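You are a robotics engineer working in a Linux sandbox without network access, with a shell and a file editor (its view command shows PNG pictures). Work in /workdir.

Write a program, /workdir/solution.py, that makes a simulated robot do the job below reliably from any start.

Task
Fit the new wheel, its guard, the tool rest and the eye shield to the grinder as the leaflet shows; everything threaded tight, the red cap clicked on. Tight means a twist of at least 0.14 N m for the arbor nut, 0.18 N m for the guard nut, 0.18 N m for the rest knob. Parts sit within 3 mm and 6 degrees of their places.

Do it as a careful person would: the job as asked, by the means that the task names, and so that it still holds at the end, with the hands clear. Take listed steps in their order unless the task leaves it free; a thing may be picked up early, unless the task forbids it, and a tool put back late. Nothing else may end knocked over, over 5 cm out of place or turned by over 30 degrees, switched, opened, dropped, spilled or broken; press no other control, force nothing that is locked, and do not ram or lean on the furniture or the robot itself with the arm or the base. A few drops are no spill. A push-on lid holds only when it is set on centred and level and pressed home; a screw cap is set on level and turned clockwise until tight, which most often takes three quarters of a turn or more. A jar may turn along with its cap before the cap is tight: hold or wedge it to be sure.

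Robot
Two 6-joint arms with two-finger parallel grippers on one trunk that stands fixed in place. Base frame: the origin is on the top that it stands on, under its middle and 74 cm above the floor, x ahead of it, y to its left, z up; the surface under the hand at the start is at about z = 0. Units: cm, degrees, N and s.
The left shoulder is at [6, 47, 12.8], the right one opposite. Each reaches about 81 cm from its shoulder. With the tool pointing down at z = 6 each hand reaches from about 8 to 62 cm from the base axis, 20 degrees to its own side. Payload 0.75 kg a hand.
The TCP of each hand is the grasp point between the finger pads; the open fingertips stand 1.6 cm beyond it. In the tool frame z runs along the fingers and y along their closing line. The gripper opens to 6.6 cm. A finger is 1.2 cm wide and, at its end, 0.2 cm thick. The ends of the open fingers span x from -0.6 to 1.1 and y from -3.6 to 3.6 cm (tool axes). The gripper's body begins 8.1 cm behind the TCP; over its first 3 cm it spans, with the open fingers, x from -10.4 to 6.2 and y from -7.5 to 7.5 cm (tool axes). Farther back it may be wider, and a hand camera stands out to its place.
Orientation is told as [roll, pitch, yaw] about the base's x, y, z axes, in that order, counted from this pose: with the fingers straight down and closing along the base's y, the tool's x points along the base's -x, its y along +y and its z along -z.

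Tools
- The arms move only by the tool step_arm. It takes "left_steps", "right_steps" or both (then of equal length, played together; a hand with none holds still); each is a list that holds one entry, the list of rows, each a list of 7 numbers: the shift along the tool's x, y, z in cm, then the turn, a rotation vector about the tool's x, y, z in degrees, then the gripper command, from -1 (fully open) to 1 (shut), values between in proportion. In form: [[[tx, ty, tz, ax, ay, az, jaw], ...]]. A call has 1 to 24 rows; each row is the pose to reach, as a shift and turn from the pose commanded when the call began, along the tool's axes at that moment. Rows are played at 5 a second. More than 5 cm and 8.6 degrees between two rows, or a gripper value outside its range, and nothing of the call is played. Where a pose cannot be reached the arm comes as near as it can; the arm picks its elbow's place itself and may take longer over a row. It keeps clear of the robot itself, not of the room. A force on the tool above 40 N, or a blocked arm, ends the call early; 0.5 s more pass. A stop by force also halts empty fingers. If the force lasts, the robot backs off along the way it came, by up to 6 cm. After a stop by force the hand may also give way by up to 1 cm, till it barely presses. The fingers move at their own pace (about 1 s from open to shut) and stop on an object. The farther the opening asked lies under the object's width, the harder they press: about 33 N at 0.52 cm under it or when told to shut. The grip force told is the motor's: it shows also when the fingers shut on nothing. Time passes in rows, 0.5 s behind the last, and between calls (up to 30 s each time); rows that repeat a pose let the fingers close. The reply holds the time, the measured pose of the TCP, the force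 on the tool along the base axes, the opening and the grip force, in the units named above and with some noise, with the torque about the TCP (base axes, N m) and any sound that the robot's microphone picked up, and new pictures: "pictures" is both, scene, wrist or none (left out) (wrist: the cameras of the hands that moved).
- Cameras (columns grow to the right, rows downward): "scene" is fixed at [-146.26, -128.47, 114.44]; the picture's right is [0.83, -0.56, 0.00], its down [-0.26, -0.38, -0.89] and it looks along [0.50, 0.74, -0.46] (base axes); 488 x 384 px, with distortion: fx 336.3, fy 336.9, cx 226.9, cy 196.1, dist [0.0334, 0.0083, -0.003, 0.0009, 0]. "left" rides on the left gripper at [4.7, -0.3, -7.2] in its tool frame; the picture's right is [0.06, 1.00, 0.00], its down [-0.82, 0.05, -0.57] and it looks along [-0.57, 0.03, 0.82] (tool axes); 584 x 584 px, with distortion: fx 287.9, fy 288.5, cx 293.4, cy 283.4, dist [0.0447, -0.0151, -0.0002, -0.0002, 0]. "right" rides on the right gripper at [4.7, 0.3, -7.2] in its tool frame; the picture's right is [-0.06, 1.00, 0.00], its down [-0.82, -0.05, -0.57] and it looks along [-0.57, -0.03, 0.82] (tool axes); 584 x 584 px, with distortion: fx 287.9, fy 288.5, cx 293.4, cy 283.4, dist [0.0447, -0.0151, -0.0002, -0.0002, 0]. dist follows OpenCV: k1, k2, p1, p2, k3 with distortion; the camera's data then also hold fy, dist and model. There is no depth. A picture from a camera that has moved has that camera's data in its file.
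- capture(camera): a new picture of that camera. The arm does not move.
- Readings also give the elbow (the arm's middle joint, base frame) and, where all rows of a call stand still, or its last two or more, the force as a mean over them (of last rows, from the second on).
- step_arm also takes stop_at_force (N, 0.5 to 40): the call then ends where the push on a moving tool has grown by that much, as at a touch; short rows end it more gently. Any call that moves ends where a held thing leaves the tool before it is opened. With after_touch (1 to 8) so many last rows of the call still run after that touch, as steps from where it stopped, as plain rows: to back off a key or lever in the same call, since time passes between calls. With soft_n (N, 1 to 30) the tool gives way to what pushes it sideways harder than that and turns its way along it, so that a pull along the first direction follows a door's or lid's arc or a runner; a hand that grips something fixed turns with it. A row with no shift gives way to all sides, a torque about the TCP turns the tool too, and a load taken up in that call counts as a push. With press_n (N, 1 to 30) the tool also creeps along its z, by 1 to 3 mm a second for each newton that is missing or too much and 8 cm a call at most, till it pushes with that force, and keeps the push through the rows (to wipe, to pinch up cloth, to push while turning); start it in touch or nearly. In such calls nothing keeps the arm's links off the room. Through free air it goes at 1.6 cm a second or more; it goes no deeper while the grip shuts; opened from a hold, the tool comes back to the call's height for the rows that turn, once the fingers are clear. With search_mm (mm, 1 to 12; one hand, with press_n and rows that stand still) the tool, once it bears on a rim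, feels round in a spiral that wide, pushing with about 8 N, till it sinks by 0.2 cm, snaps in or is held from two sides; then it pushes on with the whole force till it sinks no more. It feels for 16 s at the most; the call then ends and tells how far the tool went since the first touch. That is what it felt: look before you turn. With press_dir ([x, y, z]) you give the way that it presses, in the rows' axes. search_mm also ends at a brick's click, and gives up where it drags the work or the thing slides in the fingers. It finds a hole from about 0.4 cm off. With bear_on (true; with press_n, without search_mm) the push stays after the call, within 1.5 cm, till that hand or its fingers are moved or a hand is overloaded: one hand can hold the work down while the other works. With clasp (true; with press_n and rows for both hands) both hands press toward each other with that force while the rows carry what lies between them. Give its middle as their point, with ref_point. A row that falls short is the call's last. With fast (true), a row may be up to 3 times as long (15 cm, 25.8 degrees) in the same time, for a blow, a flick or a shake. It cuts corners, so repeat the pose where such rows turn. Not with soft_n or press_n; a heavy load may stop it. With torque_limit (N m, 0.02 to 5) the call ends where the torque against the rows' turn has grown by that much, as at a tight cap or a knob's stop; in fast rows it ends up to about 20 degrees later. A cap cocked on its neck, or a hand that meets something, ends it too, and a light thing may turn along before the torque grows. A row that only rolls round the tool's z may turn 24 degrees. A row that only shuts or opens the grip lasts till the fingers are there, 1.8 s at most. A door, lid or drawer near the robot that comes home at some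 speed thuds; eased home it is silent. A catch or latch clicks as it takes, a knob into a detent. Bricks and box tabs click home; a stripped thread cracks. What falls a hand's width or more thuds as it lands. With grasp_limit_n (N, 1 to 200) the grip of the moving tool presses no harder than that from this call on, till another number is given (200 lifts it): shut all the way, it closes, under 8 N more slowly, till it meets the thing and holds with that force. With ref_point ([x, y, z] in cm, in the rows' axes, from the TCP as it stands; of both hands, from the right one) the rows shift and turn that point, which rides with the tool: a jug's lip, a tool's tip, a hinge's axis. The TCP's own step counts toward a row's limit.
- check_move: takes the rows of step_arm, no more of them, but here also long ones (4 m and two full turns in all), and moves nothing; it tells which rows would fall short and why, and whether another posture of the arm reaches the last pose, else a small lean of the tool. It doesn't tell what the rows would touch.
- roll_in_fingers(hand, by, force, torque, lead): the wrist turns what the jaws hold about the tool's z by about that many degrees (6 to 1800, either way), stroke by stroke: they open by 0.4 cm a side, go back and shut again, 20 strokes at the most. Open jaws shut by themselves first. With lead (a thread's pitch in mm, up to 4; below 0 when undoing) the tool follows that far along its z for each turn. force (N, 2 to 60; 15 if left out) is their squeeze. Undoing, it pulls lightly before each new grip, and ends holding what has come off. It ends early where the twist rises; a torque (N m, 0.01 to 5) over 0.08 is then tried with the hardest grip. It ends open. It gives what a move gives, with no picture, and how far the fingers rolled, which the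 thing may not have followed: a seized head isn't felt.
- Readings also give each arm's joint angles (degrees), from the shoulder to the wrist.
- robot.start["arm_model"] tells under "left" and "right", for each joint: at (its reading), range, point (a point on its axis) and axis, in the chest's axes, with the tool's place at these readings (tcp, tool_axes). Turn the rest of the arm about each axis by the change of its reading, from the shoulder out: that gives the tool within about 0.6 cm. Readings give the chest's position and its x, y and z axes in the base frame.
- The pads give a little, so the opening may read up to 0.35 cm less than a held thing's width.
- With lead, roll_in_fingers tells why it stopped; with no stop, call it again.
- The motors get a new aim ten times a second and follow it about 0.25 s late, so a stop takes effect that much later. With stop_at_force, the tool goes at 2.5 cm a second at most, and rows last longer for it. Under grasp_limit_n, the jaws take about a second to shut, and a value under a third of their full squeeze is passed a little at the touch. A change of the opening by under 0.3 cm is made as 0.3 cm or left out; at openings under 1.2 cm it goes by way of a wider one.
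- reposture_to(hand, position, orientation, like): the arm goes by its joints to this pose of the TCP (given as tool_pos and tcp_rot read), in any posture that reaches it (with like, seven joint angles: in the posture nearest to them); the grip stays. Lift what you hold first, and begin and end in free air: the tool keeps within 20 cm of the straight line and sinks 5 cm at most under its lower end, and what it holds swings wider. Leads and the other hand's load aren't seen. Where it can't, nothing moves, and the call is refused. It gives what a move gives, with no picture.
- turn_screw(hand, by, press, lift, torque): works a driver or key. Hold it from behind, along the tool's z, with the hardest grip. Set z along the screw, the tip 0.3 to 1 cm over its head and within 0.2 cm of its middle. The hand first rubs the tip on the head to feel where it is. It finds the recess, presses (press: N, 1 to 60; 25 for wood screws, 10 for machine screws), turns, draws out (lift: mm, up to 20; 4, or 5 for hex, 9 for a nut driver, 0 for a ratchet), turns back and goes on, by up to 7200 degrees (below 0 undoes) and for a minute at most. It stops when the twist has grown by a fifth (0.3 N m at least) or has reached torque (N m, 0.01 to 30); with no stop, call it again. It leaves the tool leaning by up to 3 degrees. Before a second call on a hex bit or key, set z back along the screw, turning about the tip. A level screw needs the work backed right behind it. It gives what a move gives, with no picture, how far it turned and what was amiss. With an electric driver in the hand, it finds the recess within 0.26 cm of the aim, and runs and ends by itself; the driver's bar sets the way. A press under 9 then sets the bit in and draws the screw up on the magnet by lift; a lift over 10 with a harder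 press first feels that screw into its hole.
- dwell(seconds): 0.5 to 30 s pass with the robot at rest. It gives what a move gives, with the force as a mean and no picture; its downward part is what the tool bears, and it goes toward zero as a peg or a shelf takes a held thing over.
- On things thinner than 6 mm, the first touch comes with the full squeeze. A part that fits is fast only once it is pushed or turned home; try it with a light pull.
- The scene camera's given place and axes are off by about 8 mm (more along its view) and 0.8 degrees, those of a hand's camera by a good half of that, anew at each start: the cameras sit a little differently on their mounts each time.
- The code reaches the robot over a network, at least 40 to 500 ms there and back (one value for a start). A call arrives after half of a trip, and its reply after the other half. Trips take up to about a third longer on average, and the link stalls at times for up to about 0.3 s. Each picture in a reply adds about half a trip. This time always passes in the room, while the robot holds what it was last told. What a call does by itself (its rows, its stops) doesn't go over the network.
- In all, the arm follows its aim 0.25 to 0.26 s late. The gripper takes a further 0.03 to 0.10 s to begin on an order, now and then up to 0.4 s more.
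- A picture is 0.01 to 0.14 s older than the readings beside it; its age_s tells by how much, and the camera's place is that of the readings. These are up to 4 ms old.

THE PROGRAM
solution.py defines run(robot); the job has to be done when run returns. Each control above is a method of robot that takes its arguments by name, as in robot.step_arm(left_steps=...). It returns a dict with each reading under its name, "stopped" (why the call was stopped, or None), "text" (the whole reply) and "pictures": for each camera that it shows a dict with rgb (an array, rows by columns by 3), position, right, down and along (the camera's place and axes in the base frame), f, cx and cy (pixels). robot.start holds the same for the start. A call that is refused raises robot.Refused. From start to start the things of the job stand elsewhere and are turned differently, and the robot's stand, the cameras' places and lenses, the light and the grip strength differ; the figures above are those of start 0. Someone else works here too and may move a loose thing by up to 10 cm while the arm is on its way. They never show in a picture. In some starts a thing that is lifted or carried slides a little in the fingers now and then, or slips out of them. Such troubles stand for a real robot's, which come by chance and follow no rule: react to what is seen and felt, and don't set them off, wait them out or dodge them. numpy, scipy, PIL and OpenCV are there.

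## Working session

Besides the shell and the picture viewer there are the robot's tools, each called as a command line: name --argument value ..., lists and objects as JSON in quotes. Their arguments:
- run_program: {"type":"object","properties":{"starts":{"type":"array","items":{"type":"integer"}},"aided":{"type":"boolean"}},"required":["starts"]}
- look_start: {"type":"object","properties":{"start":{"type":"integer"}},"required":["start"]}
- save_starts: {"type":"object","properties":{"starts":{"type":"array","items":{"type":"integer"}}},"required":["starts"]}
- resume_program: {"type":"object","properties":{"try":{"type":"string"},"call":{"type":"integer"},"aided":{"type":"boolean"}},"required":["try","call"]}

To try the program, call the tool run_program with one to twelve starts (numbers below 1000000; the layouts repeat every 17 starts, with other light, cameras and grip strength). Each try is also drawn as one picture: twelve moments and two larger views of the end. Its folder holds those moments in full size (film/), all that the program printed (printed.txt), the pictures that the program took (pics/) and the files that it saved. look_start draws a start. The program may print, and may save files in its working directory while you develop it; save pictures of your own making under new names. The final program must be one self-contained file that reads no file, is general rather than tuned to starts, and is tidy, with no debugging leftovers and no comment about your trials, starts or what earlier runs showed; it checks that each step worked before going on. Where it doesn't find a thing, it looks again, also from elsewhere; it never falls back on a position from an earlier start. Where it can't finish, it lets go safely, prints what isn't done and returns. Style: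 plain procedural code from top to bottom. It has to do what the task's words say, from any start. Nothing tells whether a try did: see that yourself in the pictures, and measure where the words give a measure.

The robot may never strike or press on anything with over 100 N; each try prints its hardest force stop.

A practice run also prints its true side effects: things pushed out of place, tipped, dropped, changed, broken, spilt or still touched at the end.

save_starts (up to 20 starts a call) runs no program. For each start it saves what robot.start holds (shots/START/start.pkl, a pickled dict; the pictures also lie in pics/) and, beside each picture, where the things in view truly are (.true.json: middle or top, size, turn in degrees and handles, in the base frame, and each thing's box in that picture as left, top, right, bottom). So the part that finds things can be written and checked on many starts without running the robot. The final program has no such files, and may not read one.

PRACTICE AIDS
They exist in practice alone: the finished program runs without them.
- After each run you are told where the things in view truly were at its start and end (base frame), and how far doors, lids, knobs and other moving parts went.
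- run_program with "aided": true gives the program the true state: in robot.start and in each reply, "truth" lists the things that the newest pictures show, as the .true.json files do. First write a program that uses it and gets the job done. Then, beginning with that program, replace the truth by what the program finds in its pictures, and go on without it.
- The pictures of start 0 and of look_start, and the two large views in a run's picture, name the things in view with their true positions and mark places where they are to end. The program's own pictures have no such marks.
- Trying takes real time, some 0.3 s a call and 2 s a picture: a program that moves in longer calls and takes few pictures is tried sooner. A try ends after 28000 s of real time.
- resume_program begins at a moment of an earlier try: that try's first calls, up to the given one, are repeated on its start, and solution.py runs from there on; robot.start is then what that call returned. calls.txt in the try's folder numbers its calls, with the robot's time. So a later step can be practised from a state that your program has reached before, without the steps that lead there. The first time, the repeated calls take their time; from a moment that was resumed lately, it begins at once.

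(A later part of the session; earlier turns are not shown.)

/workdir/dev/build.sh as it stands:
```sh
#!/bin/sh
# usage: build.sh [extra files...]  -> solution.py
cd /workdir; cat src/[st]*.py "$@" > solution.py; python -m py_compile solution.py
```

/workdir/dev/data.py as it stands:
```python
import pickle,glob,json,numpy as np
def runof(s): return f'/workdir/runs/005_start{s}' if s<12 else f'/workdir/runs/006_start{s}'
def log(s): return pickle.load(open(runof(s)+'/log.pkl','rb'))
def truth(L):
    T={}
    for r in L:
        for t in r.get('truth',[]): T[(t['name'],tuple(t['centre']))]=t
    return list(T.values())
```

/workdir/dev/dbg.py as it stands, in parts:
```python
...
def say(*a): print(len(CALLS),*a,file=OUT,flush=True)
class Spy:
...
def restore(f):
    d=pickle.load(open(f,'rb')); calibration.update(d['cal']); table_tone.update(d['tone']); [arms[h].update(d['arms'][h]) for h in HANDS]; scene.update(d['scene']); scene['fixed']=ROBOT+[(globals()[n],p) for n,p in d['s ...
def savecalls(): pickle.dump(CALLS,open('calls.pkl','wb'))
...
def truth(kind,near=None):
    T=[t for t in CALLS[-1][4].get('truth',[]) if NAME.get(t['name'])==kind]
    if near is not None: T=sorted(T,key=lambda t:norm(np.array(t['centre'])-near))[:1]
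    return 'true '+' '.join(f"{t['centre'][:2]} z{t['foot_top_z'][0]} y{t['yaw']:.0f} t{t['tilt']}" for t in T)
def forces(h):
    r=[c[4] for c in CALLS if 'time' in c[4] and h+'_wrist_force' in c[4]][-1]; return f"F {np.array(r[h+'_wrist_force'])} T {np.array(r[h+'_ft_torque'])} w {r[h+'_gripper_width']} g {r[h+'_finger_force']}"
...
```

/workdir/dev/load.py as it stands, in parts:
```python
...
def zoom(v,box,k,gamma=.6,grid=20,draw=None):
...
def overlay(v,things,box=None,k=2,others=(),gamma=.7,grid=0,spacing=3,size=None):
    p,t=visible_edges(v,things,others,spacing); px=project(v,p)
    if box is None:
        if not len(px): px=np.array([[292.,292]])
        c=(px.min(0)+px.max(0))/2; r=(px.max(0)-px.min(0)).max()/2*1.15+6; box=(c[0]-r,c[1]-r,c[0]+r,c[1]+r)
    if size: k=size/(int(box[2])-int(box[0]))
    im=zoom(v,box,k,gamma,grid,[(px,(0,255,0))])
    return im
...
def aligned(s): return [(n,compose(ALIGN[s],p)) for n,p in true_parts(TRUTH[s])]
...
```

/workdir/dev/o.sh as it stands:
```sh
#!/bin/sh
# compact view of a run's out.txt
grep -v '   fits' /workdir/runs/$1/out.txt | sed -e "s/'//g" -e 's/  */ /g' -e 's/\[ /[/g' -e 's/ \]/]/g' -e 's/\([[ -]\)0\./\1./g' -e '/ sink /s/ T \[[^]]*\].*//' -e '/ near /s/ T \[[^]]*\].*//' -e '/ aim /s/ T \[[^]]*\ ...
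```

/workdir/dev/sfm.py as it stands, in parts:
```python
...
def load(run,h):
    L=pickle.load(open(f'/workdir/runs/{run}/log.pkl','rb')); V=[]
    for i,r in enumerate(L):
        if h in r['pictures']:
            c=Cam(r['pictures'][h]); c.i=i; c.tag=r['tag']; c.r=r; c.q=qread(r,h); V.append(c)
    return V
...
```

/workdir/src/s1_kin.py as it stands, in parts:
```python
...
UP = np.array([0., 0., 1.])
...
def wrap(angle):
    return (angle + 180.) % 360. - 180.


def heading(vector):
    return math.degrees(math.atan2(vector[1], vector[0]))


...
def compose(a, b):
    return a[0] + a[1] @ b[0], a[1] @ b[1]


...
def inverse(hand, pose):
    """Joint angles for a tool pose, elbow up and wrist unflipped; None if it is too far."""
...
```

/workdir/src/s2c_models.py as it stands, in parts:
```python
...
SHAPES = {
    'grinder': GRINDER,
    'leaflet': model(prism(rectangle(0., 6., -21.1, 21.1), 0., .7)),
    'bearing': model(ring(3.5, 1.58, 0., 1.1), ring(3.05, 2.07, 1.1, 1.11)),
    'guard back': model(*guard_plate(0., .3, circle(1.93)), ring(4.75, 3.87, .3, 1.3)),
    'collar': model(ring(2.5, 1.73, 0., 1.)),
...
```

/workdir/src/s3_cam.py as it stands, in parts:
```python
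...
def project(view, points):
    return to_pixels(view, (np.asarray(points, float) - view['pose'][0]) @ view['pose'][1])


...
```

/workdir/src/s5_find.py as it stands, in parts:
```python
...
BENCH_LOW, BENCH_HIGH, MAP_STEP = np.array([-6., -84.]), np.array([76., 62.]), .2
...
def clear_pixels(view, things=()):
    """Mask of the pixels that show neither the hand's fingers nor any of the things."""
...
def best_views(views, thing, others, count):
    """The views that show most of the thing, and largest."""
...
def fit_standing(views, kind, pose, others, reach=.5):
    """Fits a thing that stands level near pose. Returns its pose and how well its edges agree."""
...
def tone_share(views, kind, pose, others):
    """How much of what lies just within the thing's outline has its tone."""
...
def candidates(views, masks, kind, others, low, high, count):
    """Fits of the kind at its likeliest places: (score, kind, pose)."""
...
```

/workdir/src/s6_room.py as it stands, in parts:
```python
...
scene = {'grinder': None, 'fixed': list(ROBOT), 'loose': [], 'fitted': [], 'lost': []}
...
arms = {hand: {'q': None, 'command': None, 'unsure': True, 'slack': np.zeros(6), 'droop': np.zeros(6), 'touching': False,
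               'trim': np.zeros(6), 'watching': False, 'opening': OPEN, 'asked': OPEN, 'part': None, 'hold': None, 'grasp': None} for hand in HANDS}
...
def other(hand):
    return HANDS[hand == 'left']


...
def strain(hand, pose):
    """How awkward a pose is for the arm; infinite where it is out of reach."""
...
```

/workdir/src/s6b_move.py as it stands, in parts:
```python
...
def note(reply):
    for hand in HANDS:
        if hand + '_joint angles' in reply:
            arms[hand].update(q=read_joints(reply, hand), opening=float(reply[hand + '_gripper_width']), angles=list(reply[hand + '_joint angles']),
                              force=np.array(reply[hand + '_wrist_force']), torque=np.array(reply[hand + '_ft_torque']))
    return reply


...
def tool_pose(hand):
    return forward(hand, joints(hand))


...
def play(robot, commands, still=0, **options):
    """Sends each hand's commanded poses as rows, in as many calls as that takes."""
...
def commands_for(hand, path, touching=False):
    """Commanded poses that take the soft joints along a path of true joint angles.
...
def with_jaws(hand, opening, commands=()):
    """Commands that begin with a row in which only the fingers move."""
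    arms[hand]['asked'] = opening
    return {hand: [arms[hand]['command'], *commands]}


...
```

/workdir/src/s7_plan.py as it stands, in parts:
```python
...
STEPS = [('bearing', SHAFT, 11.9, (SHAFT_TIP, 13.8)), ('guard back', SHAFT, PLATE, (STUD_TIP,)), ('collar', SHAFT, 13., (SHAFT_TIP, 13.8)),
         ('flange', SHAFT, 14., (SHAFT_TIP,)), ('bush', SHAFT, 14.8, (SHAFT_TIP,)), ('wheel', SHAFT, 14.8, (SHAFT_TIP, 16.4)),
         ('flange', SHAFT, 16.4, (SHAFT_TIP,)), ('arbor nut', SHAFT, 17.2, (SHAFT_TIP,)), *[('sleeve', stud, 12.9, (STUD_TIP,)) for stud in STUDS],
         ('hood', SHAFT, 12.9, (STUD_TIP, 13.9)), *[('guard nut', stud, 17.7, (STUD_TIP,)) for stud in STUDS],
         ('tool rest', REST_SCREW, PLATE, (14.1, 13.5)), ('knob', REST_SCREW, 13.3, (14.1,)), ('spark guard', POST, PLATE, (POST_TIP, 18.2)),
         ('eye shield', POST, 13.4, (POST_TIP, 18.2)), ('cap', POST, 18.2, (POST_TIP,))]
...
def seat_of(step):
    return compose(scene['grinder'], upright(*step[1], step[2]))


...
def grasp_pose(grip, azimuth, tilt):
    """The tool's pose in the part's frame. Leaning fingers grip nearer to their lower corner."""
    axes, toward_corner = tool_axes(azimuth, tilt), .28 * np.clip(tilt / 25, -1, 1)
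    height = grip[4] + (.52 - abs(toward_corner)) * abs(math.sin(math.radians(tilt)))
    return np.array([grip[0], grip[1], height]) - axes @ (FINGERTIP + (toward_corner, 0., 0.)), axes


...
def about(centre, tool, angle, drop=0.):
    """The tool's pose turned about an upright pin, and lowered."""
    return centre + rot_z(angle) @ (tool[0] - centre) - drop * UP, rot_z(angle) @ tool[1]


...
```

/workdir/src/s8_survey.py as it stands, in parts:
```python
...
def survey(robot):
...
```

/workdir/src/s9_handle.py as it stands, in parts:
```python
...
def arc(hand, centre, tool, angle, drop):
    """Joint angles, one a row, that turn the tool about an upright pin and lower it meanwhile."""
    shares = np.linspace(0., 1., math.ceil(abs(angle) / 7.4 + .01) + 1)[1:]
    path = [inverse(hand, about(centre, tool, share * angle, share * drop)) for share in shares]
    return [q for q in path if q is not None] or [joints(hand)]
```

```bash
cd /workdir; sh dev/o.sh 016_start5 175 | grep -v -E 'near|close| back |sink|floor| aim |picked' | head -150
```

```text
0 layout 5 /workdir/runs/016_start5
14 cal True
14 True 166.9258074760437
14 missing []
16 dumped state
26 measured .48 [.03 -.08 -.14 .27 -1.11 -.72] [35.56 3.41 19.32] l1.2 y-0 true [37.1 3.0] z18.9 y-90 t1
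29 measured .64 [-.05 .11 .23 -1. .99 .01] [35.44 3.51 18.15] l1.6 y0 true [37.1 3.1] z17.7 y-90 t2
29 down False
31 measured .64 [.05 -.06 -.06 -.4 -.32 -.] [35.56 3.43 19.77] l0.7 y1 true [37.2 3.0] z19.5 y-90 t1
34 measured .65 [-.02 .02 .03 -.63 -.33 -.3] [35.51 3.41 17.55] l0.4 y0 true [37.2 3.0] z17.4 y-90 t0
37 down True
39 seen .73 [. .05 -.02] rot [-.1 .1 -.] true [37.2 3.0] z12.5 y-90 t0
39 ===== sleeve 2.53 right 40.0 [27.45 -20.88 .] l0.0 y-72 260 55
52 measured .84 [.04 .04 -.01 -.22 .1 -.] [43.58 3.79 19.89] l0.3 y48 true [43.4 3.3] z19.7 y115 t1
55 measured .81 [-.01 -. .04 .4 -.23 -.] [43.56 3.44 17.75] l0.6 y48 true [43.4 2.9] z17.6 y115 t0
58 down True
60 seen .83 [.03 .02 -.02] rot [-.3 . -.] true [43.4 3.1] z12.8 y115 t0
60 STEP 8 sleeve True
60 ===== sleeve 2.62 right 40.0 [24.67 -24.01 -.] l0.0 y132 322 57
71 measured .81 [-.03 -.07 .03 .19 .11 .] [32.05 10.81 20.1] l0.2 y72 true [31.9 10.4] z20.0 y47 t1
74 measured .77 [.02 .06 -.02 .45 -.05 -.] [32.01 10.68 17.88] l0.8 y72 true [31.9 10.2] z17.8 y47 t1
77 down True
79 seen .83 [.01 .03 .01] rot [-.3 -. .] true [31.9 10.4] z12.8 y48 t0
79 STEP 9 sleeve True
79 ===== sleeve .63 right 20.0 [26.08 -38.32 -.] l0.0 y132 374 59
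90 measured .88 [-.05 -.05 .04 .31 .19 -.] [32.09 -3.88 19.68] l0.6 y61 true [31.9 -4.3] z19.5 y-178 t1
93 measured .84 [.04 .06 -. .79 -.43 .] [32.19 -3.97 17.99] l1.2 y60 true [31.9 -4.4] z17.8 y172 t1
96 down True
98 seen .81 [-.02 .01 .02] rot [.1 -.3 .] true [31.8 -4.3] z12.8 y172 t0
98 STEP 10 sleeve True
98 ===== hood 1.3 right 30.0 [36.6 -16.11 -.] l0.0 y-6 425 61
109 measured .64 [.06 .07 -.04 -.49 -.13 -.01] [35.64 3.61 19.78] l0.6 y0 true [37.3 3.2] z19.7 y-90 t0
112 measured .62 [-.02 .01 .05 .26 .26 -.19] [35.43 3.43 17.85] l0.4 y0 true [37.2 3.0] z17.8 y-90 t0
115 measured .64 [-.03 -.05 -.06 -.07 -.08 .2] [35.47 3.46 13.56] l0.3 y1 true [37.2 3.0] z13.5 y-90 t0
118 down True
120 seen .68 [.04 .02 -.02] rot [. .1 -.1] true [37.2 3.0] z12.9 y-90 t0
120 STEP 11 hood True
120 ===== guard nut 1.33 left 30.0 [21.71 12.9 .] l0.0 y0 514 66
131 measured .82 [-.05 .06 . .14 .04 -.] [43.47 3.5 19.36] l0.8 y-48 true [43.3 3.1] z19.2 y-42 t1
132 swing 60.0 -66.0
135 turned 0 18.4 [-.01 .05 .56] rot [.6 .1 -126.1] F [-13.9 9.8 -4.3] T [-.1 -.33 .12] w 2.43 true [43.4 3.0] z18.1 y-103 t0
137 turned 1 18.36 [-.05 -.08 .66] rot [.8 -.3 -126.3] F [-11.3 7. -.2] T [-.08 -.15 .09] w 2.48 true [43.4 3.0] z18.1 y129 t0
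138 nut .79 [-.07 -.05 .55] rot [-.1 .5 .] 18.254644538286467
139 turned 2 18.25 [-.04 -.05 .53] rot [.8 .2 -126.1] F [-13.2 8.3 -.2] T [-.1 -.24 .12] w 2.46 true [43.4 3.0] z18.1 y-2 t0
141 turned 3 18.22 [-.07 -.12 .54] rot [.9 -.1 -126.1] F [-9.1 5.2 -.4] T [-.02 -.27 .16] w 2.43 true [43.4 3.0] z18.0 y-129 t0
143 turned 4 18.18 [-.06 -.06 .51] rot [.8 .4 -125.9] F [-12.1 7.9 -.4] T [-.07 -.28 .14] w 2.43 true [43.4 3.0] z18.0 y108 t0
145 turned 5 18.15 [-.04 -.02 .48] rot [.7 .1 -125.8] F [-11.6 7.6 .3] T [-.09 -.27 .12] w 2.43 true [43.4 3.0] z18.0 y-13 t0
146 nut .77 [-.02 -.03 .39] rot [.1 .1 .] 18.08921173243082
147 turned 6 18.09 [-.03 -.02 .34] rot [.9 .4 -125.8] F [-12.3 8.6 .2] T [-.06 -.2 .1] w 2.46 true [43.4 3.0] z17.9 y-135 t0
149 turned 7 18.05 [-.06 -.08 .38] rot [.6 .3 -125.9] F [-13.2 9. -1.] T [-.08 -.3 .08] w 2.48 true [43.4 3.0] z17.9 y99 t0
151 turned 8 18.02 [-.06 -.07 .25] rot [.6 .3 -125.7] F [-11.6 8.2 -.2] T [-.16 -.27 .13] w 2.48 true [43.4 3.0] z17.9 y-29 t0
153 turned 9 17.98 [-.07 -.1 .3] rot [.5 -.1 -125.7] F [-11.8 9. -.3] T [-.01 -.25 .15] w 2.43 true [43.4 3.0] z17.8 y-156 t0
154 nut .79 [-.01 -.04 .24] rot [.2 .1 -.] 17.942569115249228
155 turned 10 17.94 [-.06 -.09 .26] rot [.7 .1 -126.] F [-11.7 8. .1] T [-.14 -.38 .15] w 2.43 true [43.4 3.0] z17.8 y79 t0
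157 turned 11 17.91 [-.05 -.03 .21] rot [.6 .5 -126.1] F [-11.5 7.6 -2.1] T [-.04 -.25 .13] w 2.46 true [43.4 3.0] z17.8 y-44 t0
159 turned 12 17.87 [-.07 -.08 .12] rot [.6 .1 -126.1] F [-12.6 7.6 -.6] T [-.13 -.23 .15] w 2.48 true [43.4 3.0] z17.7 y-172 t0
161 turned 13 17.84 [-.05 -.1 .14] rot [.9 .3 -125.9] F [-12.4 8.1 -.9] T [-.14 -.29 .12] w 2.46 true [43.4 3.0] z17.7 y58 t0
162 nut .77 [-.01 -.03 .1] rot [.1 -. -.] 17.79891795954742
163 turned 14 17.8 [-.08 -.13 .11] rot [.7 .1 -125.7] F [-12.3 7.6 -4.8] T [.03 -.2 .1] w 2.43 true [43.4 3.0] z17.7 y-68 t0
165 turned 15 17.76 [-.08 -.1 .03] rot [.6 .3 -126.1] F [-15.2 9.9 -4.4] T [-.14 -.31 .1] w 2.43 true [43.4 3.0] z17.6 y168 t0
167 turned 16 17.73 [-.02 .04 -.01] rot [.3 .4 -124.7] F [-12.5 9. -.3] T [-.07 -.21 .51] w 2.43 true [43.4 3.0] z17.6 y55 t0
169 ! step_arm stopped in row 9 (left hand): the torque grew by the amount asked; the commanded pose is now the measured one
169 turned 17 17.7 [-.15 -.03 -.] rot [-.6 .1 -40.4] F [-4.4 5.5 -4.6] T [-.21 -.05 -.17] w 2.46 true [43.4 3.0] z17.6 y49 t0
169 down True
170 seen .85 [-.01 -.05 -.03] rot [.6 .4 19.5] true [43.4 3.0] z17.6 y50 t0
170 STEP 12 guard nut True
```

```bash
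cd /workdir; sh dev/o.sh 016_start3 175 | grep -v -E 'near|close| back |sink|floor| aim |picked' | sed -n '1,4p;/=== guard nut/,$p' | sed -e 's/step_arm stopped in//' -e 's/; the commanded pose.*//' -e 's/(the readings are.*//' | awk 'NR<9 || NR>22' | head -120
```

```text
0 layout 3 /workdir/runs/016_start3
14 cal True
14 True 163.52384901046753
14 missing []
175 ===== guard nut 2.8 right 40.0 [50.71 -37.24 -.] l0.0 y-72 704 71
187 measured .76 [.07 .08 -.06 -.22 .07 -.] [48.05 -1.91 19.87] l0.5 y48 true [48.4 -1.9] z19.7 y-78 t1
188 swing 48.0 -54.0
191 turned 0 18.4 [-.07 .01 .67] rot [.1 .7 -101.8] F [-5.9 -9.1 -2.6] T [.07 .06 .07] w 2.43 true [48.4 -2.0] z18.1 y-142 t0
215 turned 12 17.96 [-.12 .01 .22] rot [-.5 1. -101.9] F [-5.9 -12. .4] T [.26 .03 .11] w 2.43 true [48.4 -2.0] z17.8 y97 t0
217 turned 13 17.93 [-.06 .02 .29] rot [-.3 .6 -101.6] F [-7.3 -12.6 .2] T [.18 .04 .09] w 2.5 true [48.4 -2.0] z17.8 y-4 t0
218 nut .79 [.03 -.11 .23] rot [-. -. .] 17.93014728313271
219 turned 14 17.93 [.04 . .28] rot [-. .7 -101.3] F [-4.1 -10.1 -2.2] T [.1 .04 .12] w 2.45 true [48.4 -2.0] z17.8 y-108 t0
221 turned 15 17.9 [-.06 .02 .24] rot [-.4 .7 -101.7] F [-6.9 -11.9 .8] T [.25 .05 .09] w 2.45 true [48.4 -2.0] z17.7 y157 t0
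223 turned 16 17.87 [-.07 .02 .23] rot [-.3 .9 -101.5] F [-6.4 -11.9 .3] T [.18 -.03 .11] w 2.48 true [48.4 -2.0] z17.7 y60 t0
225 turned 17 17.85 [-.14 . .2] rot [-.6 .8 -101.3] F [-7.8 -12.9 .4] T [.15 -.04 .08] w 2.45 true [48.4 -2.0] z17.7 y-48 t0
226 nut .78 [.03 -.11 .12] rot [.1 -. .] 17.819216303604847
227 turned 18 17.82 [-.12 .01 .14] rot [-.3 .8 -101.2] F [-6. -9.8 -3.1] T [.08 .04 .11] w 2.43 true [48.4 -2.0] z17.6 y-142 t0
229 turned 19 17.79 [-.05 .02 .1] rot [-.3 .7 -101.6] F [-7.2 -12.4 .3] T [.12 .03 .1] w 2.45 true [48.4 -2.0] z17.6 y126 t0
231 turned 20 17.76 [-.03 .01 .16] rot [-. .4 -101.2] F [-4.4 -11.4 -1.3] T [.06 .01 .15] w 2.5 true [48.4 -2.0] z17.6 y30 t0
233 turned 21 17.73 [.02 .01 .14] rot [-. .5 -101.6] F [-5.2 -10.3 -.2] T [.16 -.06 .16] w 2.48 true [48.4 -2.0] z17.6 y0 t0
234 nut .79 [.02 -.12 .06] rot [.2 .1 .] 17.7557414598026
235 turned 22 17.76 [-.08 .01 .15] rot [-.2 .2 -101.3] F [-6.1 -12.5 -1.1] T [.1 -.03 .21] w 2.5 true [48.4 -2.0] z17.6 y-2 t0
237 turned 23 17.73 [.09 .01 .09] rot [-.6 .4 -101.5] F [-.7 -1.8 4.4] T [-.03 .05 .13] w 2.5 true [48.4 -2.0] z17.6 y-3 t0
239 turned 24 17.7 [-. -. .02] rot [-.5 .4 -101.4] F [-7. -11.5 -.2] T [.11 -.01 .22] w 2.5 true [48.4 -2.0] z17.6 y-3 t0
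241 turned 25 17.7 [.04 -. .05] rot [-.3 .4 -101.5] F [-3.9 -7.5 .4] T [-.02 .01 .15] w 2.5 true [48.4 -2.0] z17.6 y-4 t0
242 nut .79 [.03 -.12 .05] rot [.1 .1 -.] 17.753930568739236
243 turned 26 17.75 [.06 -.01 .07] rot [-.3 .3 -101.1] F [-4.3 -11. .7] T [.09 .01 .19] w 2.51 true [48.4 -2.0] z17.6 y-4 t0
245 turned 27 17.73 [.1 -.03 .07] rot [-.3 .3 -101.2] F [-5.7 -11.1 -.2] T [.08 .03 .2] w 2.5 true [48.4 -2.0] z17.6 y-5 t0
247 turned 28 17.7 [-.05 -.01 .03] rot [-.4 .4 -101.3] F [-5.1 -10.5 -.1] T [.11 -.07 .26] w 2.5 true [48.4 -2.0] z17.6 y-5 t0
249 turned 29 17.7 [.08 -.02 .1] rot [-.3 .4 -101.2] F [-5.2 -11.2 -.1] T [.13 . .21] w 2.5 true [48.4 -2.0] z17.6 y-6 t0
250 nut .78 [.03 -.11 .04] rot [.1 .1 -.] 17.74480467620671
251 turned 30 17.74 [-.02 -.01 .06] rot [-.3 .5 -101.] F [-5.9 -11.9 .] T [.09 -.02 .22] w 2.5 true [48.4 -2.0] z17.6 y-6 t0
253 turned 31 17.72 [.04 . .05] rot [-.3 .3 -100.9] F [-5.9 -10.7 -.1] T [.11 .01 .23] w 2.5 true [48.4 -2.0] z17.6 y-7 t0
255 turned 32 17.7 [.1 -. .05] rot [-.4 .4 -101.1] F [-4.6 -11. -2.2] T [.12 -.01 .26] w 2.5 true [48.4 -2.0] z17.6 y-7 t0
257 turned 33 17.7 [.11 -.01 .11] rot [-.5 .5 -101.3] F [-5.5 -10.9 .1] T [.07 -.02 .25] w 2.5 true [48.4 -2.0] z17.6 y-8 t0
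258 nut .77 [.03 -.11 .04] rot [.1 -.1 .] 17.739956779735156
259 turned 34 17.74 [-.08 .01 .07] rot [-.2 .1 -101.1] F [-7. -10.9 -.5] T [.15 -.01 .24] w 2.5 true [48.4 -2.0] z17.6 y-8 t0
261 turned 35 17.71 [.11 -.01 .01] rot [-.4 .5 -101.] F [-4. -11.2 -1.9] T [.1 -.03 .21] w 2.5 true [48.4 -2.0] z17.6 y-9 t0
263 turned 36 17.7 [.04 . .08] rot [-.3 .3 -101.4] F [-5.2 -10.8 .] T [.15 -.03 .32] w 2.5 true [48.4 -2.0] z17.6 y-9 t0
265 turned 37 17.7 [-.05 . .02] rot [-.6 .3 -100.9] F [-5.6 -9.9 .] T [.1 .03 .23] w 2.5 true [48.4 -2.0] z17.6 y-9 t0
266 nut .75 [-. -.02 .07] rot [.1 -.1 .] 17.771028985939676
267 turned 38 17.77 [.08 -.02 .08] rot [-.2 .2 -101.] F [-4.8 -10.4 -.2] T [.13 . .23] w 2.5 true [48.4 -2.0] z17.6 y-10 t0
269 !  row 7 (right hand): the torque grew by the amount asked
269 turned 39 17.74 [-.05 -.14 .06] rot [-.2 -.7 -34.5] F [-2.1 -.7 -2.8] T [.16 -.16 .] w 2.46 true [48.4 -2.0] z17.6 y-10 t0
270 down False
271 measured .79 [-.11 -.09 -2.04 -.37 . .01] [48.03 -2.04 17.77] l0.7 y48 true [48.4 -2.0] z17.6 y-10 t0
276 ===== guard nut 2.8 right 40.0 [31.4 -32.29 -.] l0.0 y120 1615 76
287 measured .8 [.03 .05 -.06 -.21 .1 .] [48.05 -2.01 19.83] l0.4 y48 true [48.4 -2.0] z19.6 y-124 t0
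288 swing 54.0 -54.0
291 turned 0 18.4 [.3 -.1 1.59] rot [1.2 .3 -107.4] F [-3.3 -9.1 3.4] T [.03 -.05 .1] w 2.45 true [48.4 -2.0] z17.6 y-10 t0
293 turned 1 18.37 [-.23 .03 .93] rot [-. .6 -107.1] F [-7.7 -10.5 -.1] T [.05 . .06] w 2.43 true [48.4 -2.0] z17.6 y-10 t0
294 nut .76 [-.4 -.27 1.65] rot [-. -.2 -.] 19.352599786366792
295 turned 2 18.4 [-.1 -. .9] rot [-.4 .3 -107.1] F [-6.7 -12.1 -1.] T [.07 .01 .16] w 2.51 true [48.4 -2.0] z17.6 y-10 t0
297 turned 3 18.37 [-.11 .02 1.12] rot [.1 .7 -107.4] F [-6.4 -10.2 -.3] T [.11 -.01 .07] w 2.43 true [48.4 -2.0] z17.6 y-10 t0
299 turned 4 18.34 [-.06 .01 .82] rot [-.1 .3 -107.] F [-6.3 -10.6 -.5] T [.05 .03 .2] w 2.5 true [48.4 -2.0] z17.6 y-11 t0
301 turned 5 18.31 [.08 -.07 1.14] rot [.3 .6 -107.5] F [-5.9 -10.6 -1.1] T [.12 -.04 .13] w 2.42 true [48.4 -2.0] z17.6 y-11 t0
302 nut .75 [.15 -.49 1.67] rot [.3 -.1 .] 19.368060222745612
303 turned 6 18.4 [-.21 .04 1.24] rot [-.2 .3 -107.8] F [-3.6 -3.2 5.9] T [-.09 .05 .03] w 2.34 true [48.4 -2.0] z17.6 y-11 t0
305 turned 7 18.37 [.17 -.01 1.16] rot [.7 .5 -107.3] F [-5.1 -9.4 .1] T [.01 -.04 .1] w 2.32 true [48.4 -2.0] z17.6 y-11 t0
307 turned 8 18.34 [.1 -.02 .7] rot [-.5 .3 -107.2] F [-4.4 -10.5 -.3] T [.08 -.02 .31] w 2.48 true [48.4 -2.0] z17.6 y-12 t0
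309 turned 9 18.31 [.12 -.02 .67] rot [-.7 .2 -107.5] F [-5.5 -11.3 -3.7] T [.08 -.05 .3] w 2.48 true [48.4 -2.0] z17.6 y-12 t0
310 nut .77 [.23 -.18 1.63] rot [. -.2 .] 19.326027073180413
311 turned 10 18.4 [.01 . .92] rot [-.4 .4 -107.8] F [-.2 -.5 6.6] T [-.15 .11 .01] w 2.5 true [48.4 -2.0] z17.6 y-13 t0
313 turned 11 18.37 [-.11 -.02 .92] rot [-.5 .1 -107.1] F [-7.1 -13.3 -1.8] T [.03 .02 .23] w 2.45 true [48.4 -2.0] z17.6 y-13 t0
315 turned 12 18.34 [.16 .02 1.21] rot [.7 .4 -107.7] F [-5.1 -10.4 -1.2] T [.04 -.06 .12] w 2.46 true [48.4 -2.0] z17.6 y-13 t0
317 turned 13 18.31 [.17 -.03 .77] rot [-.4 .4 -107.5] F [-4.6 -12.8 -.6] T [.08 -.02 .16] w 2.51 true [48.4 -2.0] z17.6 y-13 t0
318 nut .76 [.21 -.15 1.65] rot [.3 .1 .] 19.348688926495843
319 turned 14 18.4 [-.03 -.02 .99] rot [-.2 .1 -107.2] F [-7. -13.8 -1.6] T [.06 -.03 .26] w 2.46 true [48.4 -2.0] z17.6 y-14 t0
321 turned 15 18.37 [.18 -.01 1.17] rot [.3 .4 -107.8] F [-6.2 -11. -.8] T [.06 .01 .14] w 2.48 true [48.4 -2.0] z17.6 y-14 t0
323 !  row 10 (right hand): the torque grew by the amount asked
323 turned 16 18.34 [-.16 -.29 .74] rot [-.5 -.1 -47.9] F [-3.7 -3.9 -1.8] T [.1 -.13 -.03] w 2.46 true [48.4 -2.0] z17.6 y-14 t0
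325 turned 17 18.31 [.3 -.02 .61] rot [-.7 .1 -107.1] F [-4.1 -10.1 .7] T [.02 .02 .28] w 2.46 true [48.4 -2.0] z17.6 y-14 t0
326 nut .74 [-.22 -.21 1.69] rot [. -.1 .] 19.389294915440203
327 turned 18 18.4 [.13 -. .75] rot [-.3 .4 -106.9] F [-4. -9.8 -2.6] T [.09 . .32] w 2.46 true [48.4 -2.0] z17.6 y-15 t0
329 turned 19 18.37 [.18 -.04 .58] rot [-1. .4 -106.6] F [-3.7 -11.1 -.4] T [.07 .01 .39] w 2.46 true [48.4 -2.0] z17.6 y-15 t0
331 turned 20 18.34 [.05 -.02 .69] rot [-.7 .1 -106.7] F [-5.6 -12.3 -.8] T [.01 .06 .31] w 2.48 true [48.4 -2.0] z17.6 y-15 t0
333 turned 21 18.31 [.1 . .43] rot [-.8 .4 -106.7] F [-5.4 -11.3 -.4] T [.12 -.02 .32] w 2.46 true [48.4 -2.0] z17.6 y-16 t0
334 nut .79 [.04 -.18 1.65] rot [.3 -.1 .] 19.35211276134425
335 turned 22 18.4 [.24 -.02 .56] rot [-.6 .3 -107.1] F [-8.5 -14.9 .] T [.11 -.03 .38] w 2.46 true [48.4 -2.0] z17.6 y-16 t0
337 turned 23 18.37 [.3 -.01 .63] rot [-.3 .5 -106.8] F [-3.3 -11.3 -1.8] T [.11 -.03 .38] w 2.46 true [48.4 -2.0] z17.6 y-16 t0
339 turned 24 18.34 [.21 -.01 .72] rot [-.4 .2 -106.8] F [-4.1 -9.9 -1.3] T [.08 .04 .36] w 2.45 true [48.4 -2.0] z17.6 y-17 t0
341 turned 25 18.31 [.11 -.01 .64] rot [-.5 .2 -106.8] F [-5.4 -11.2 .] T [.09 .02 .33] w 2.46 true [48.4 -2.0] z17.6 y-17 t0
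342 nut .77 [.19 -.24 1.65] rot [-. -.1 -.] 19.35189676363023
343 turned 26 18.4 [.3 -.01 .7] rot [-.4 .2 -106.9] F [-3.2 -10.4 1.2] T [.13 . .31] w 2.46 true [48.4 -2.0] z17.6 y-17 t0
345 turned 27 18.37 [.11 .02 .73] rot [-.3 .4 -106.5] F [-3.8 -9. -1.] T [.09 -.04 .41] w 2.46 true [48.4 -2.0] z17.6 y-18 t0
347 turned 28 18.34 [.08 -. .59] rot [-1. .2 -106.7] F [-6.1 -12.8 -1.1] T [.07 .04 .34] w 2.46 true [48.4 -2.0] z17.6 y-18 t0
349 turned 29 18.31 [.06 .01 .57] rot [-.7 .4 -106.7] F [-4.7 -11.1 .2] T [.08 .01 .33] w 2.46 true [48.4 -2.0] z17.6 y-18 t0
350 nut .78 [.16 -.23 1.67] rot [.1 -.1 .] 19.366931742531943
351 turned 30 18.4 [.28 -.01 .78] rot [-.1 .4 -106.8] F [-4.1 -10.3 -1.3] T [.13 -.01 .27] w 2.45 true [48.4 -2.0] z17.6 y-19 t0
353 turned 31 18.37 [.32 -.02 .69] rot [-.4 .4 -107.1] F [-3.6 -10.4 1.1] T [.14 -.03 .31] w 2.45 true [48.4 -2.0] z17.6 y-19 t0
355 turned 32 18.34 [.02 .01 .68] rot [-.8 .4 -107.] F [-7. -11.6 -1.7] T [.07 .04 .29] w 2.46 true [48.4 -2.0] z17.6 y-19 t0
357 turned 33 18.31 [.19 -. .56] rot [-.6 .2 -106.9] F [-5.8 -11.4 -1.8] T [.05 .01 .26] w 2.46 true [48.4 -2.0] z17.6 y-19 t0
358 nut .76 [.24 -.33 1.66] rot [. .2 -.] 19.364952682511355
359 turned 34 18.4 [.13 -.01 .73] rot [-.3 .5 -106.8] F [-5.5 -10.6 -.2] T [.13 -.04 .3] w 2.46 true [48.4 -2.0] z17.6 y-19 t0
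361 turned 35 18.37 [.13 . .27] rot [-1. .5 -106.9] F [-6.5 -12.2 -3.5] T [.12 . .32] w 2.46 true [48.4 -2.0] z17.6 y-20 t0
363 turned 36 18.34 [.14 -.02 .6] rot [-.5 .6 -106.9] F [-5.1 -10.9 -.1] T [.15 .03 .3] w 2.46 true [48.4 -2.0] z17.6 y-20 t0
365 turned 37 18.31 [.15 -.02 .55] rot [-.8 .4 -107.] F [-4.5 -11.3 .2] T [.02 . .31] w 2.46 true [48.4 -2.0] z17.6 y-20 t0
366 nut .71 [-.41 -.42 1.66] rot [-.1 .7 -.] 19.361068466535993
367 turned 38 18.4 [.05 -.01 .67] rot [-.7 .4 -107.1] F [-6.2 -11.6 .] T [.1 . .21] w 2.46 true [48.4 -2.0] z17.6 y-20 t0
369 turned 39 18.37 [-.03 -.01 .43] rot [-1. .3 -106.7] F [-5.8 -11.5 -2.6] T [.1 .02 .26] w 2.46 true [48.4 -2.0] z17.6 y-20 t0
370 down False
371 measured .77 [.03 -.1 -.42 -.34 .28 .] [48.07 -2.1 19.36] l0.4 y48 true [48.4 -2.0] z19.2 y103 t0
372 measured .79 [-.02 -.18 -.71 -.66 .51 .01] [48.08 -2.09 19.36] l0.5 y48 true [48.4 -2.0] z19.2 y103 t0
373 measured .79 [-.02 -.12 -.33 -.2 .1 .] [48.08 -2.08 19.36] l0.3 y48 true [48.4 -2.0] z19.2 y103 t0
373 swing 48.0 -48.0
376 turned 0 18.4 [-.12 .13 .28] rot [-.6 .7 -95.7] F [-6.1 -9.7 -4.1] T [.04 .07 .06] w 2.46 true [48.4 -2.0] z17.6 y-20 t0
378 ! step_arm {heard: thud}
378 turned 1 18.37 [-.01 -.01 .65] rot [-.1 .6 -95.5] F [-8. -12. .] T [.1 . .13] w 2.46 true [48.4 -2.0] z17.6 y-21 t0
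379 nut .81 [.03 -.09 -.] rot [-.3 -.1 .] 17.69579508158575
380 !  row 10 (right hand): the held thing left the tool
380 LOST right [48.04 -1.92 18.15] l0.7 y32
380 turned 2 17.7 [-.06 .03 .45] rot [.6 .4 -63.5] F [2. 4.2 2.9] T [-.15 .05 -.06] w .0 true [48.4 -2.0] z17.6 y-21 t0
381 down False
382 seen .82 [-.01 -.01 .01] rot [.1 -.4 48.] true [48.4 -2.0] z17.6 y-21 t0
382 STEP 12 guard nut True
```

```bash
cd /workdir; ls runs/016_start5 | head -80 | tr '\n' ' '; echo; tail -5 runs/016_start5/printed.txt; python - <<'E'
import pickle
for s in (5,3,1,0):
    C=pickle.load(open(f'runs/016_start{s}/calls.pkl','rb'))
    r=C[-1][4]; print(s,[ (t) for t in r['truth'] if 'nut' in t['name'] or 'knob' in t['name']][:1], max(c[4].get('left_finger_force',0) for c in C), max(c[4].get('right_finger_force',0) for c in C))
print(r.keys())
E
grep -v '^ *$' runs/016_start3/calls.txt | sed -n '228,234p' | cut -c1-300
```

```text
after1.pkl after10.pkl after11.pkl after12.pkl after8.pkl after9.pkl aim026.pkl aim029.pkl aim031.pkl aim034.pkl aim052.pkl aim055.pkl aim071.pkl aim074.pkl aim090.pkl aim093.pkl aim109.pkl aim112.pkl aim115.pkl aim131.pkl calls.pkl calls.txt film film.png out.txt pick017.pkl pick018.pkl pick042.pkl pick043.pkl pick062.pkl pick063.pkl pick081.pkl pick082.pkl pick100.pkl pick101.pkl pick122.pkl pick123.pkl pics printed.txt seen039.pkl seen060.pkl seen079.pkl seen098.pkl seen120.pkl seen138.pkl seen146.pkl seen154.pkl seen162.pkl seen170.pkl solution.py state.pkl survey.pkl tight169.pkl 
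5 [{'name': 'guard nut', 'centre': [43.4, 3.0, 18.4], 'size': [2.6, 2.6, 1.6], 'yaw': 50.0, 'tilt': 0, 'foot_top_z': [17.6, 19.2]}] 31.4 31.6
3 [{'name': 'guard nut', 'centre': [74.0, 27.6, 1.3], 'size': [2.6, 2.6, 1.6], 'yaw': -97.0, 'tilt': 90, 'foot_top_z': [-0.3, 2.9]}] 23.5 23.8
1 [{'name': 'arbor nut', 'centre': [25.2, -32.6, 0.6], 'size': [3.0, 3.0, 1.2], 'yaw': -69.0, 'tilt': 0, 'foot_top_z': [0.0, 1.2]}] 17.5 22.8
0 [{'name': 'arbor nut', 'centre': [49.9, 1.3, 0.6], 'size': [3.0, 3.0, 1.2], 'yaw': -168.0, 'tilt': 0, 'foot_top_z': [0.0, 1.2]}] 33.8 33.6
dict_keys(['stopped', 'taken', 'truth'])
228 654.7 s step_arm
229 659.4 s step_arm
230 664.3 s step_arm
231 668.2 s step_arm
232 672.9 s step_arm
233 678.8 s step_arm
234 683.6 s step_arm
```

```bash
cd /workdir; cat > dev/e6.py <<'E'
def run(robot):
    robot=Spy(robot); restore('/workdir/runs/016_start3/tight269.pkl'); note(robot.start)
    try:
        hand='right'; arm=arms[hand]; step=STEPS[12]; seat=seat_of(step); grasp=arm['grasp']
        ref=heading(tool_pose(hand)[1][:,1])+34.5   # heading at start of stroke
        base=compose(seat,grasp['pose']); base=about(seat[0],base,ref-heading(base[1][:,1]))
        def back(tool):
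            a=(heading(tool[1][:,1])-heading(tool_pose(hand)[1][:,1])+30)%360-30
            play(robot,with_jaws(hand,3.5,commands_for(hand,arc(hand,seat[0],about(seat[0],tool,-a),a,0.))))
        def stroke(tool,limit,jaw=0.,slow=1,ang=-66.):
            back(tool); e=tool_pose(hand)[0]-tool[0]
            path=[inverse(hand,about(seat[0],tool,a)) for a in np.linspace(0,ang,int(9*slow)+1)[1:]]
            r=play(robot,with_jaws(hand,jaw,commands_for(hand,path,True)),torque_limit=limit)
            say('limit',limit,'STOP' if r['stopped'] else 'slip',round(wrap(heading(tool_pose(hand)[1][:,1])-heading(tool[1][:,1]))),e,forces(hand),truth('guard nut',seat[0]))
            return r['stopped']
        say('free air')
        for L in (.03,.06,.1,.14):
            if not stroke(base,L,3.5): break
        tilt=grasp['tilt']
        def variant(low,dx=0.,t=tilt):
            g=grasp_pose((0,0,None,2.58,low),0.,t); g=(g[0]+dx*np.array([1.,0,0]),g[1]); T=compose(seat,g); return about(seat[0],T,ref-heading(T[1][:,1]))
        for name,T,slow in (('.5',variant(.5),1),('.2',variant(.2),1),('.2 slow',variant(.2),2.4),('.2 +x',variant(.2,.25),1),('.2 -x',variant(.2,-.25),1),('.75',variant(.75),1),('.2 t32',variant(.2,0,32.),1)):
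            say('variant',name,strain(hand,T))
            if strain(hand,T)==math.inf: continue
            for L in (.14,.2,.26,.32,.38,.44):
                if not stroke(T,L,0.,slow): break
    finally: savecalls()
E
sh dev/build.sh dev/dbg.py dev/e6.py
```

```text
(no output)
```

resume_program --try "016_start3" --call 269 --aided true

```text
start 3: the program ran to its end; ended at 972 s after 38 calls; force stops 0; side effects: arbor thumb2 is still touched; picture: runs/017_start3/film.png
truly, at the start (base frame, cm): motor bearing middle [16.4, 9.9, 0.6], turned -94.0 degrees; guard back middle [40.7, 17.5, 0.7], turned -125.0 degrees; wheel flange middle [23.7, 16.8, 0.4], turned 15.0 degrees; wheel flange middle [4.1, 15.4, 0.4], turned 25.0 degrees; new grinding wheel middle [52.1, 36.1, 3.8], turned -102.0 degrees; guard sleeve middle [23.7, -36.9, 2.3], turned 81.0 degrees; guard sleeve middle [39.4, -45.9, 3.5], turned 52.0 degrees; guard sleeve middle [33.9, -48.0, 2.3], turned -64.0 degrees; guard hood middle [44.9, -23.0, 3.1], turned -89.0 degrees; tool rest middle [25.7, -21.7, 2.6], turned 107.0 degrees; spark guard middle [27.4, -51.9, 2.1], turned -154.0 degrees; eye shield middle [20.8, 33.0, 2.4], turned 31.0 degrees; guard nut middle [30.7, -13.6, 0.8], turned -11.0 degrees; guard nut middle [31.8, -32.3, 0.8], turned -54.0 degrees; guard nut middle [51.1, -37.3, 0.8], turned 163.0 degrees; peg board middle [40.4, -40.6, 1.4], turned -109.0 degrees
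truly, at the end (base frame, cm): motor bearing middle [16.4, 9.9, 0.6], turned -94.0 degrees; guard back middle [42.1, -2.0, 13.2], turned -90.0 degrees; wheel flange middle [23.7, 16.8, 0.4], turned 15.0 degrees; wheel flange middle [4.1, 15.4, 0.4], turned 25.0 degrees; new grinding wheel middle [52.1, 36.1, 3.8], turned -102.0 degrees; guard hood middle [42.2, -2.0, 15.9], turned -90.0 degrees; tool rest middle [25.7, -21.7, 2.6], turned 107.0 degrees; eye shield middle [20.8, 33.0, 2.4], turned 31.0 degrees; guard nut middle [48.4, -2.0, 18.4], turned -29.0 degrees; wheel end leaflet middle [64.9, -35.1, 13.3], turned -89.0 degrees; wheel block middle [52.1, 36.1, 1.5], turned -102.0 degrees; swivel head middle [40.0, 69.5, 3.3], turned -90.0 degrees; peg board middle [40.4, -40.6, 1.4], turned -109.0 degrees
```

```bash
cd /workdir; sh dev/o.sh 017_start3 170 | sed -e 's/step_arm stopped in//' -e 's/(right hand).*//' -e 's/true .48.4 -2.0. z17.6//'
```

```text
0 free air
2 limit .03 slip -66 [.04 .18 -.44] F [-5.9 -7.3 -2.4] T [.11 -.04 .04] w 3.46  y-10 t0
2 variant .5 .7816622638622515
4 !  row 4 
4 limit .14 STOP -4 [-. .07 -.31] F [-7.4 -6.3 -2.] T [-.04 -.14 -.2] w 2.46  y-10 t0
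6 !  row 4 
6 limit .2 STOP -4 [-.04 .1 -.18] F [-8.5 -5.6 -2.8] T [. -.17 -.21] w 2.46  y-10 t0
8 limit .26 slip -65 [-.04 .14 .02] F [-9. -11.8 .4] T [.13 -.07 .31] w 2.45  y-10 t0
8 variant .2 .7190521907460669
10 !  row 4 
10 limit .14 STOP -3 [.01 .02 -.06] F [-7.5 -3.7 -2.3] T [.07 -.14 -.24] w 2.45  y-10 t0
12 limit .2 slip -65 [-.04 -.1 .] F [-4.6 -9.2 -.9] T [.13 . .28] w 2.46  y-11 t0
12 variant .2 slow .7190521907460669
14 !  row 4 
14 limit .14 STOP -5 [.03 -.03 -.07] F [-8.6 -5.4 -3.7] T [.11 -.07 -.18] w 2.45  y-11 t0
16 !  row 5 
16 limit .2 STOP -7 [.03 -.1 -.03] F [-5.8 -2.8 -4.] T [.07 -.1 -.1] w 2.46  y-11 t0
18 limit .26 slip -65 [-.02 -.12 -.] F [-9. -12. -.5] T [.18 -.02 .26] w 2.45  y-12 t0
18 variant .2 +x .7829935978751414
20 !  row 4 
20 limit .14 STOP -4 [.01 .02 -.06] F [-7.1 -4.8 -2.8] T [.09 -.13 -.18] w 2.45  y-12 t0
22 !  row 8 
22 limit .2 STOP -36 [.06 .1 .13] F [-5.8 -4.6 -2.2] T [.02 -.13 -.03] w 2.46  y-12 t0
24 !  row 7 
24 limit .26 STOP -36 [.11 .09 -.08] F [-2.2 -1.4 -2.3] T [.14 -.2 -.06] w 2.46  y-12 t0
26 limit .32 slip -66 [.01 -. -.11] F [-7.6 -9.6 .3] T [.17 -.05 .16] w 2.45  y-16 t0
26 variant .2 -x .6596865941224789
28 !  row 9 
28 limit .14 STOP -39 [.05 -.08 -.08] F [-4.4 -3. -2.7] T [.01 -.18 -.07] w 2.45  y-16 t0
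30 !  row 9 
30 limit .2 STOP -42 [.04 -.01 -.02] F [-3.3 -4.1 -5.4] T [.1 -.04 .04] w 2.46  y-16 t0
32 limit .26 slip -65 [.04 .11 -.13] F [-7.4 -10.2 -.1] T [.12 -.01 .14] w 2.5  y-29 t0
32 variant .75 .8377082939954322
34 !  row 5 
34 limit .14 STOP -19 [.02 .14 -.17] F [-4.9 -2.2 -3.1] T [.12 -.19 -.3] w 2.45  y-29 t0
36 !  row 6 
36 limit .2 STOP -21 [-.06 -.11 -.19] F [-4.7 -1.7 -5.7] T [-.01 -.16 -.14] w 2.46  y-29 t0
38 limit .26 slip -65 [.06 .05 -.07] F [-6. -8.7 .6] T [.14 -.07 .2] w 2.5  y-29 t0
38 variant .2 t32 inf
```

```bash
cd /workdir
cat > /tmp/d1.py <<'E'
exec(open('/workdir/dev/load.py').read())
G=[]
for s in range(17):
    L=loadlog(s); G.append(round(max(max(r.get('left_finger_force',0),r.get('right_finger_force',0)) for r in L),1))
print(G)
for s in (0,1,3):
    restore(f'/workdir/runs/016_start{s}/state.pkl'); V=pickle.load(open(f'/workdir/runs/016_start{s}/survey.pkl','rb'))['views']
    others=scene['fixed']+[(SHAPES[p['kind']],p['pose']) for p in scene['loose'] if p['kind'] in('wheel','hood','guard back','block')]
    masks=[clear_pixels(v,others) for v in V]
    print(s,[(n,p[0]) for n,p in aligned(s) if n=='bush'],[(p['kind'],round(p['score'],2),p['pose'][0][:2].round()) for p in scene['loose'] if p['kind'] in('bush','guard nut','collar')])
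    for k in ('bush','guard nut'):
        print('  ',k,[(round(c[0],2),c[2][0][:2].round(1).tolist()) for c in sorted(candidates(V,masks,k,others,BENCH_LOW,BENCH_HIGH,10),key=lambda c:-c[0])[:5]])
E
python /tmp/d1.py; ls /tmp/*.py
```

```text
[24.2, 17.6, 22.4, 18.0, 25.6, 24.1, 25.8, 25.9, 26.0, 25.6, 25.9, 17.6, 26.6, 26.1, 20.5, 25.6, 23.1]
0 [('bush', array([ 28.55, -14.88,   0.  ]))] [('collar', 0.8, array([40., 32.])), ('guard nut', 0.75, array([ 24., -28.])), ('guard nut', 0.73, array([26.,  6.])), ('guard nut', 0.71, array([ 27., -22.]))]
   bush [(0.49, [28.6, -14.8]), (0.32, [25.6, 5.6]), (0.27, [24.1, -28.2]), (0.27, [27.1, -21.9])]
   guard nut [(0.75, [24.2, -28.0]), (0.73, [25.6, 5.6]), (0.71, [27.1, -21.9]), (0.41, [28.6, -14.9])]
1 [('bush', array([ 23.25, -20.78,   0.  ]))] [('guard nut', 0.86, array([ 12., -64.])), ('guard nut', 0.78, array([ 13., -22.])), ('collar', 0.76, array([38., -7.])), ('guard nut', 0.76, array([ 33., -43.]))]
   bush [(0.47, [23.3, -20.8]), (0.35, [12.0, -64.1]), (0.33, [13.3, -22.3]), (0.29, [32.8, -43.5])]
   guard nut [(0.86, [12.0, -64.1]), (0.78, [13.3, -22.4]), (0.76, [32.8, -43.4]), (0.44, [23.3, -20.9])]
3 [('bush', array([15.95, -7.03,  0.  ]))] [('guard nut', 0.81, array([ 51., -37.])), ('collar', 0.78, array([25., -8.])), ('guard nut', 0.76, array([ 30., -14.])), ('guard nut', 0.75, array([ 31., -32.])), ('bush', 0.57, array([16., -7.]))]
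   bush [(0.57, [16.0, -7.0]), (0.35, [50.8, -37.2]), (0.26, [31.4, -32.3]), (0.26, [30.3, -13.7])]
   guard nut [(0.81, [50.7, -37.2]), (0.76, [30.4, -13.6]), (0.75, [31.4, -32.3]), (0.49, [16.0, -7.1])]
/tmp/a.py
/tmp/a1.py
/tmp/a10.py
/tmp/a2.py
/tmp/a3.py
/tmp/a4.py
/tmp/a5.py
/tmp/a6.py
/tmp/a7.py
/tmp/a8.py
/tmp/a9.py
/tmp/b.py
/tmp/d1.py
/tmp/f1.py
/tmp/f2.py
/tmp/p1.py
/tmp/t.py
/tmp/t1.py
/tmp/t2.py
/tmp/t3.py
/tmp/t4.py
/tmp/t5.py
```

```bash
cd /workdir; rm -f /tmp/m.png; grep -n "bush" /tmp/src_old/s2c_models.py /tmp/src_old/s5_find.py; python - <<'E'
import glob,pickle
for f in sorted(glob.glob('runs/01[45]_*/[pas]*[0-9].pkl')):
    try: d=pickle.load(open(f,'rb'))
    except Exception as e: continue
    if d.get('kind')=='bush': print(f[5:-4],end=' ')
E
```

```text
/tmp/src_old/s2c_models.py:54:    'bush': model(ring(2.5, 1.32, 0., 1.38), ring(2.23, 1.52, 1.58, 1.6)),
/tmp/src_old/s5_find.py:13:         'bush': (('yellow',), 0, 1.35), 'guard nut': (('yellow',), 0, 1.4), 'bearing': (('grey', 'pink'), 0, 1.),Traceback (most recent call last):
  File "<stdin>", line 5, in <module>
AttributeError: 'tuple' object has no attribute 'get'
```

```bash
cd /workdir; rm -f /tmp/m.png; python - <<'E'
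import glob,pickle
for f in sorted(glob.glob('runs/01[45]_*/[pas]*[0-9].pkl')):
    try: d=pickle.load(open(f,'rb'))
    except Exception as e: continue
    if isinstance(d,dict) and d.get('kind')=='bush': print(f[5:-4],end=' ')
E
cat > /tmp/d2.py <<'E'
exec(open('/workdir/dev/load.py').read())
rows=[]
for s in (0,1,3):
    restore(f'/workdir/runs/016_start{s}/state.pkl'); V=pickle.load(open(f'/workdir/runs/016_start{s}/survey.pkl','rb'))['views']
    pose=[p for n,p in aligned(s) if n=='bush'][0]; near=best_views(V,(SHAPES['bush'],pose),scene['fixed'],4); pose,a=fit_standing(near,'bush',pose,scene['fixed']); print(a,tone_share(near,'bush',pose,scene['fixed']))
    r=[]
    for v in near:
        c=project(v,pose[0]+.8*UP).astype(int); box=(c[0]-24,c[1]-24,c[0]+24,c[1]+24)
        r+=[zoom(v,box,4.25,.7,0)[::-1,::-1],overlay(v,[(SHAPES['bush'],pose)],box,4.25)[::-1,::-1]]
    rows.append(np.hstack(r))
cv2.imwrite('/tmp/m.png',np.vstack(rows))
E
python /tmp/d2.py
```

```text
015_start1/aim153 015_start1/aim155 015_start1/aim157 015_start1/pick148 015_start1/seen168 0.49503458009394286 0.6151804327964783
0.47226293481036197 0.6154742240905762
0.5700886358878362 0.573404848575592
```

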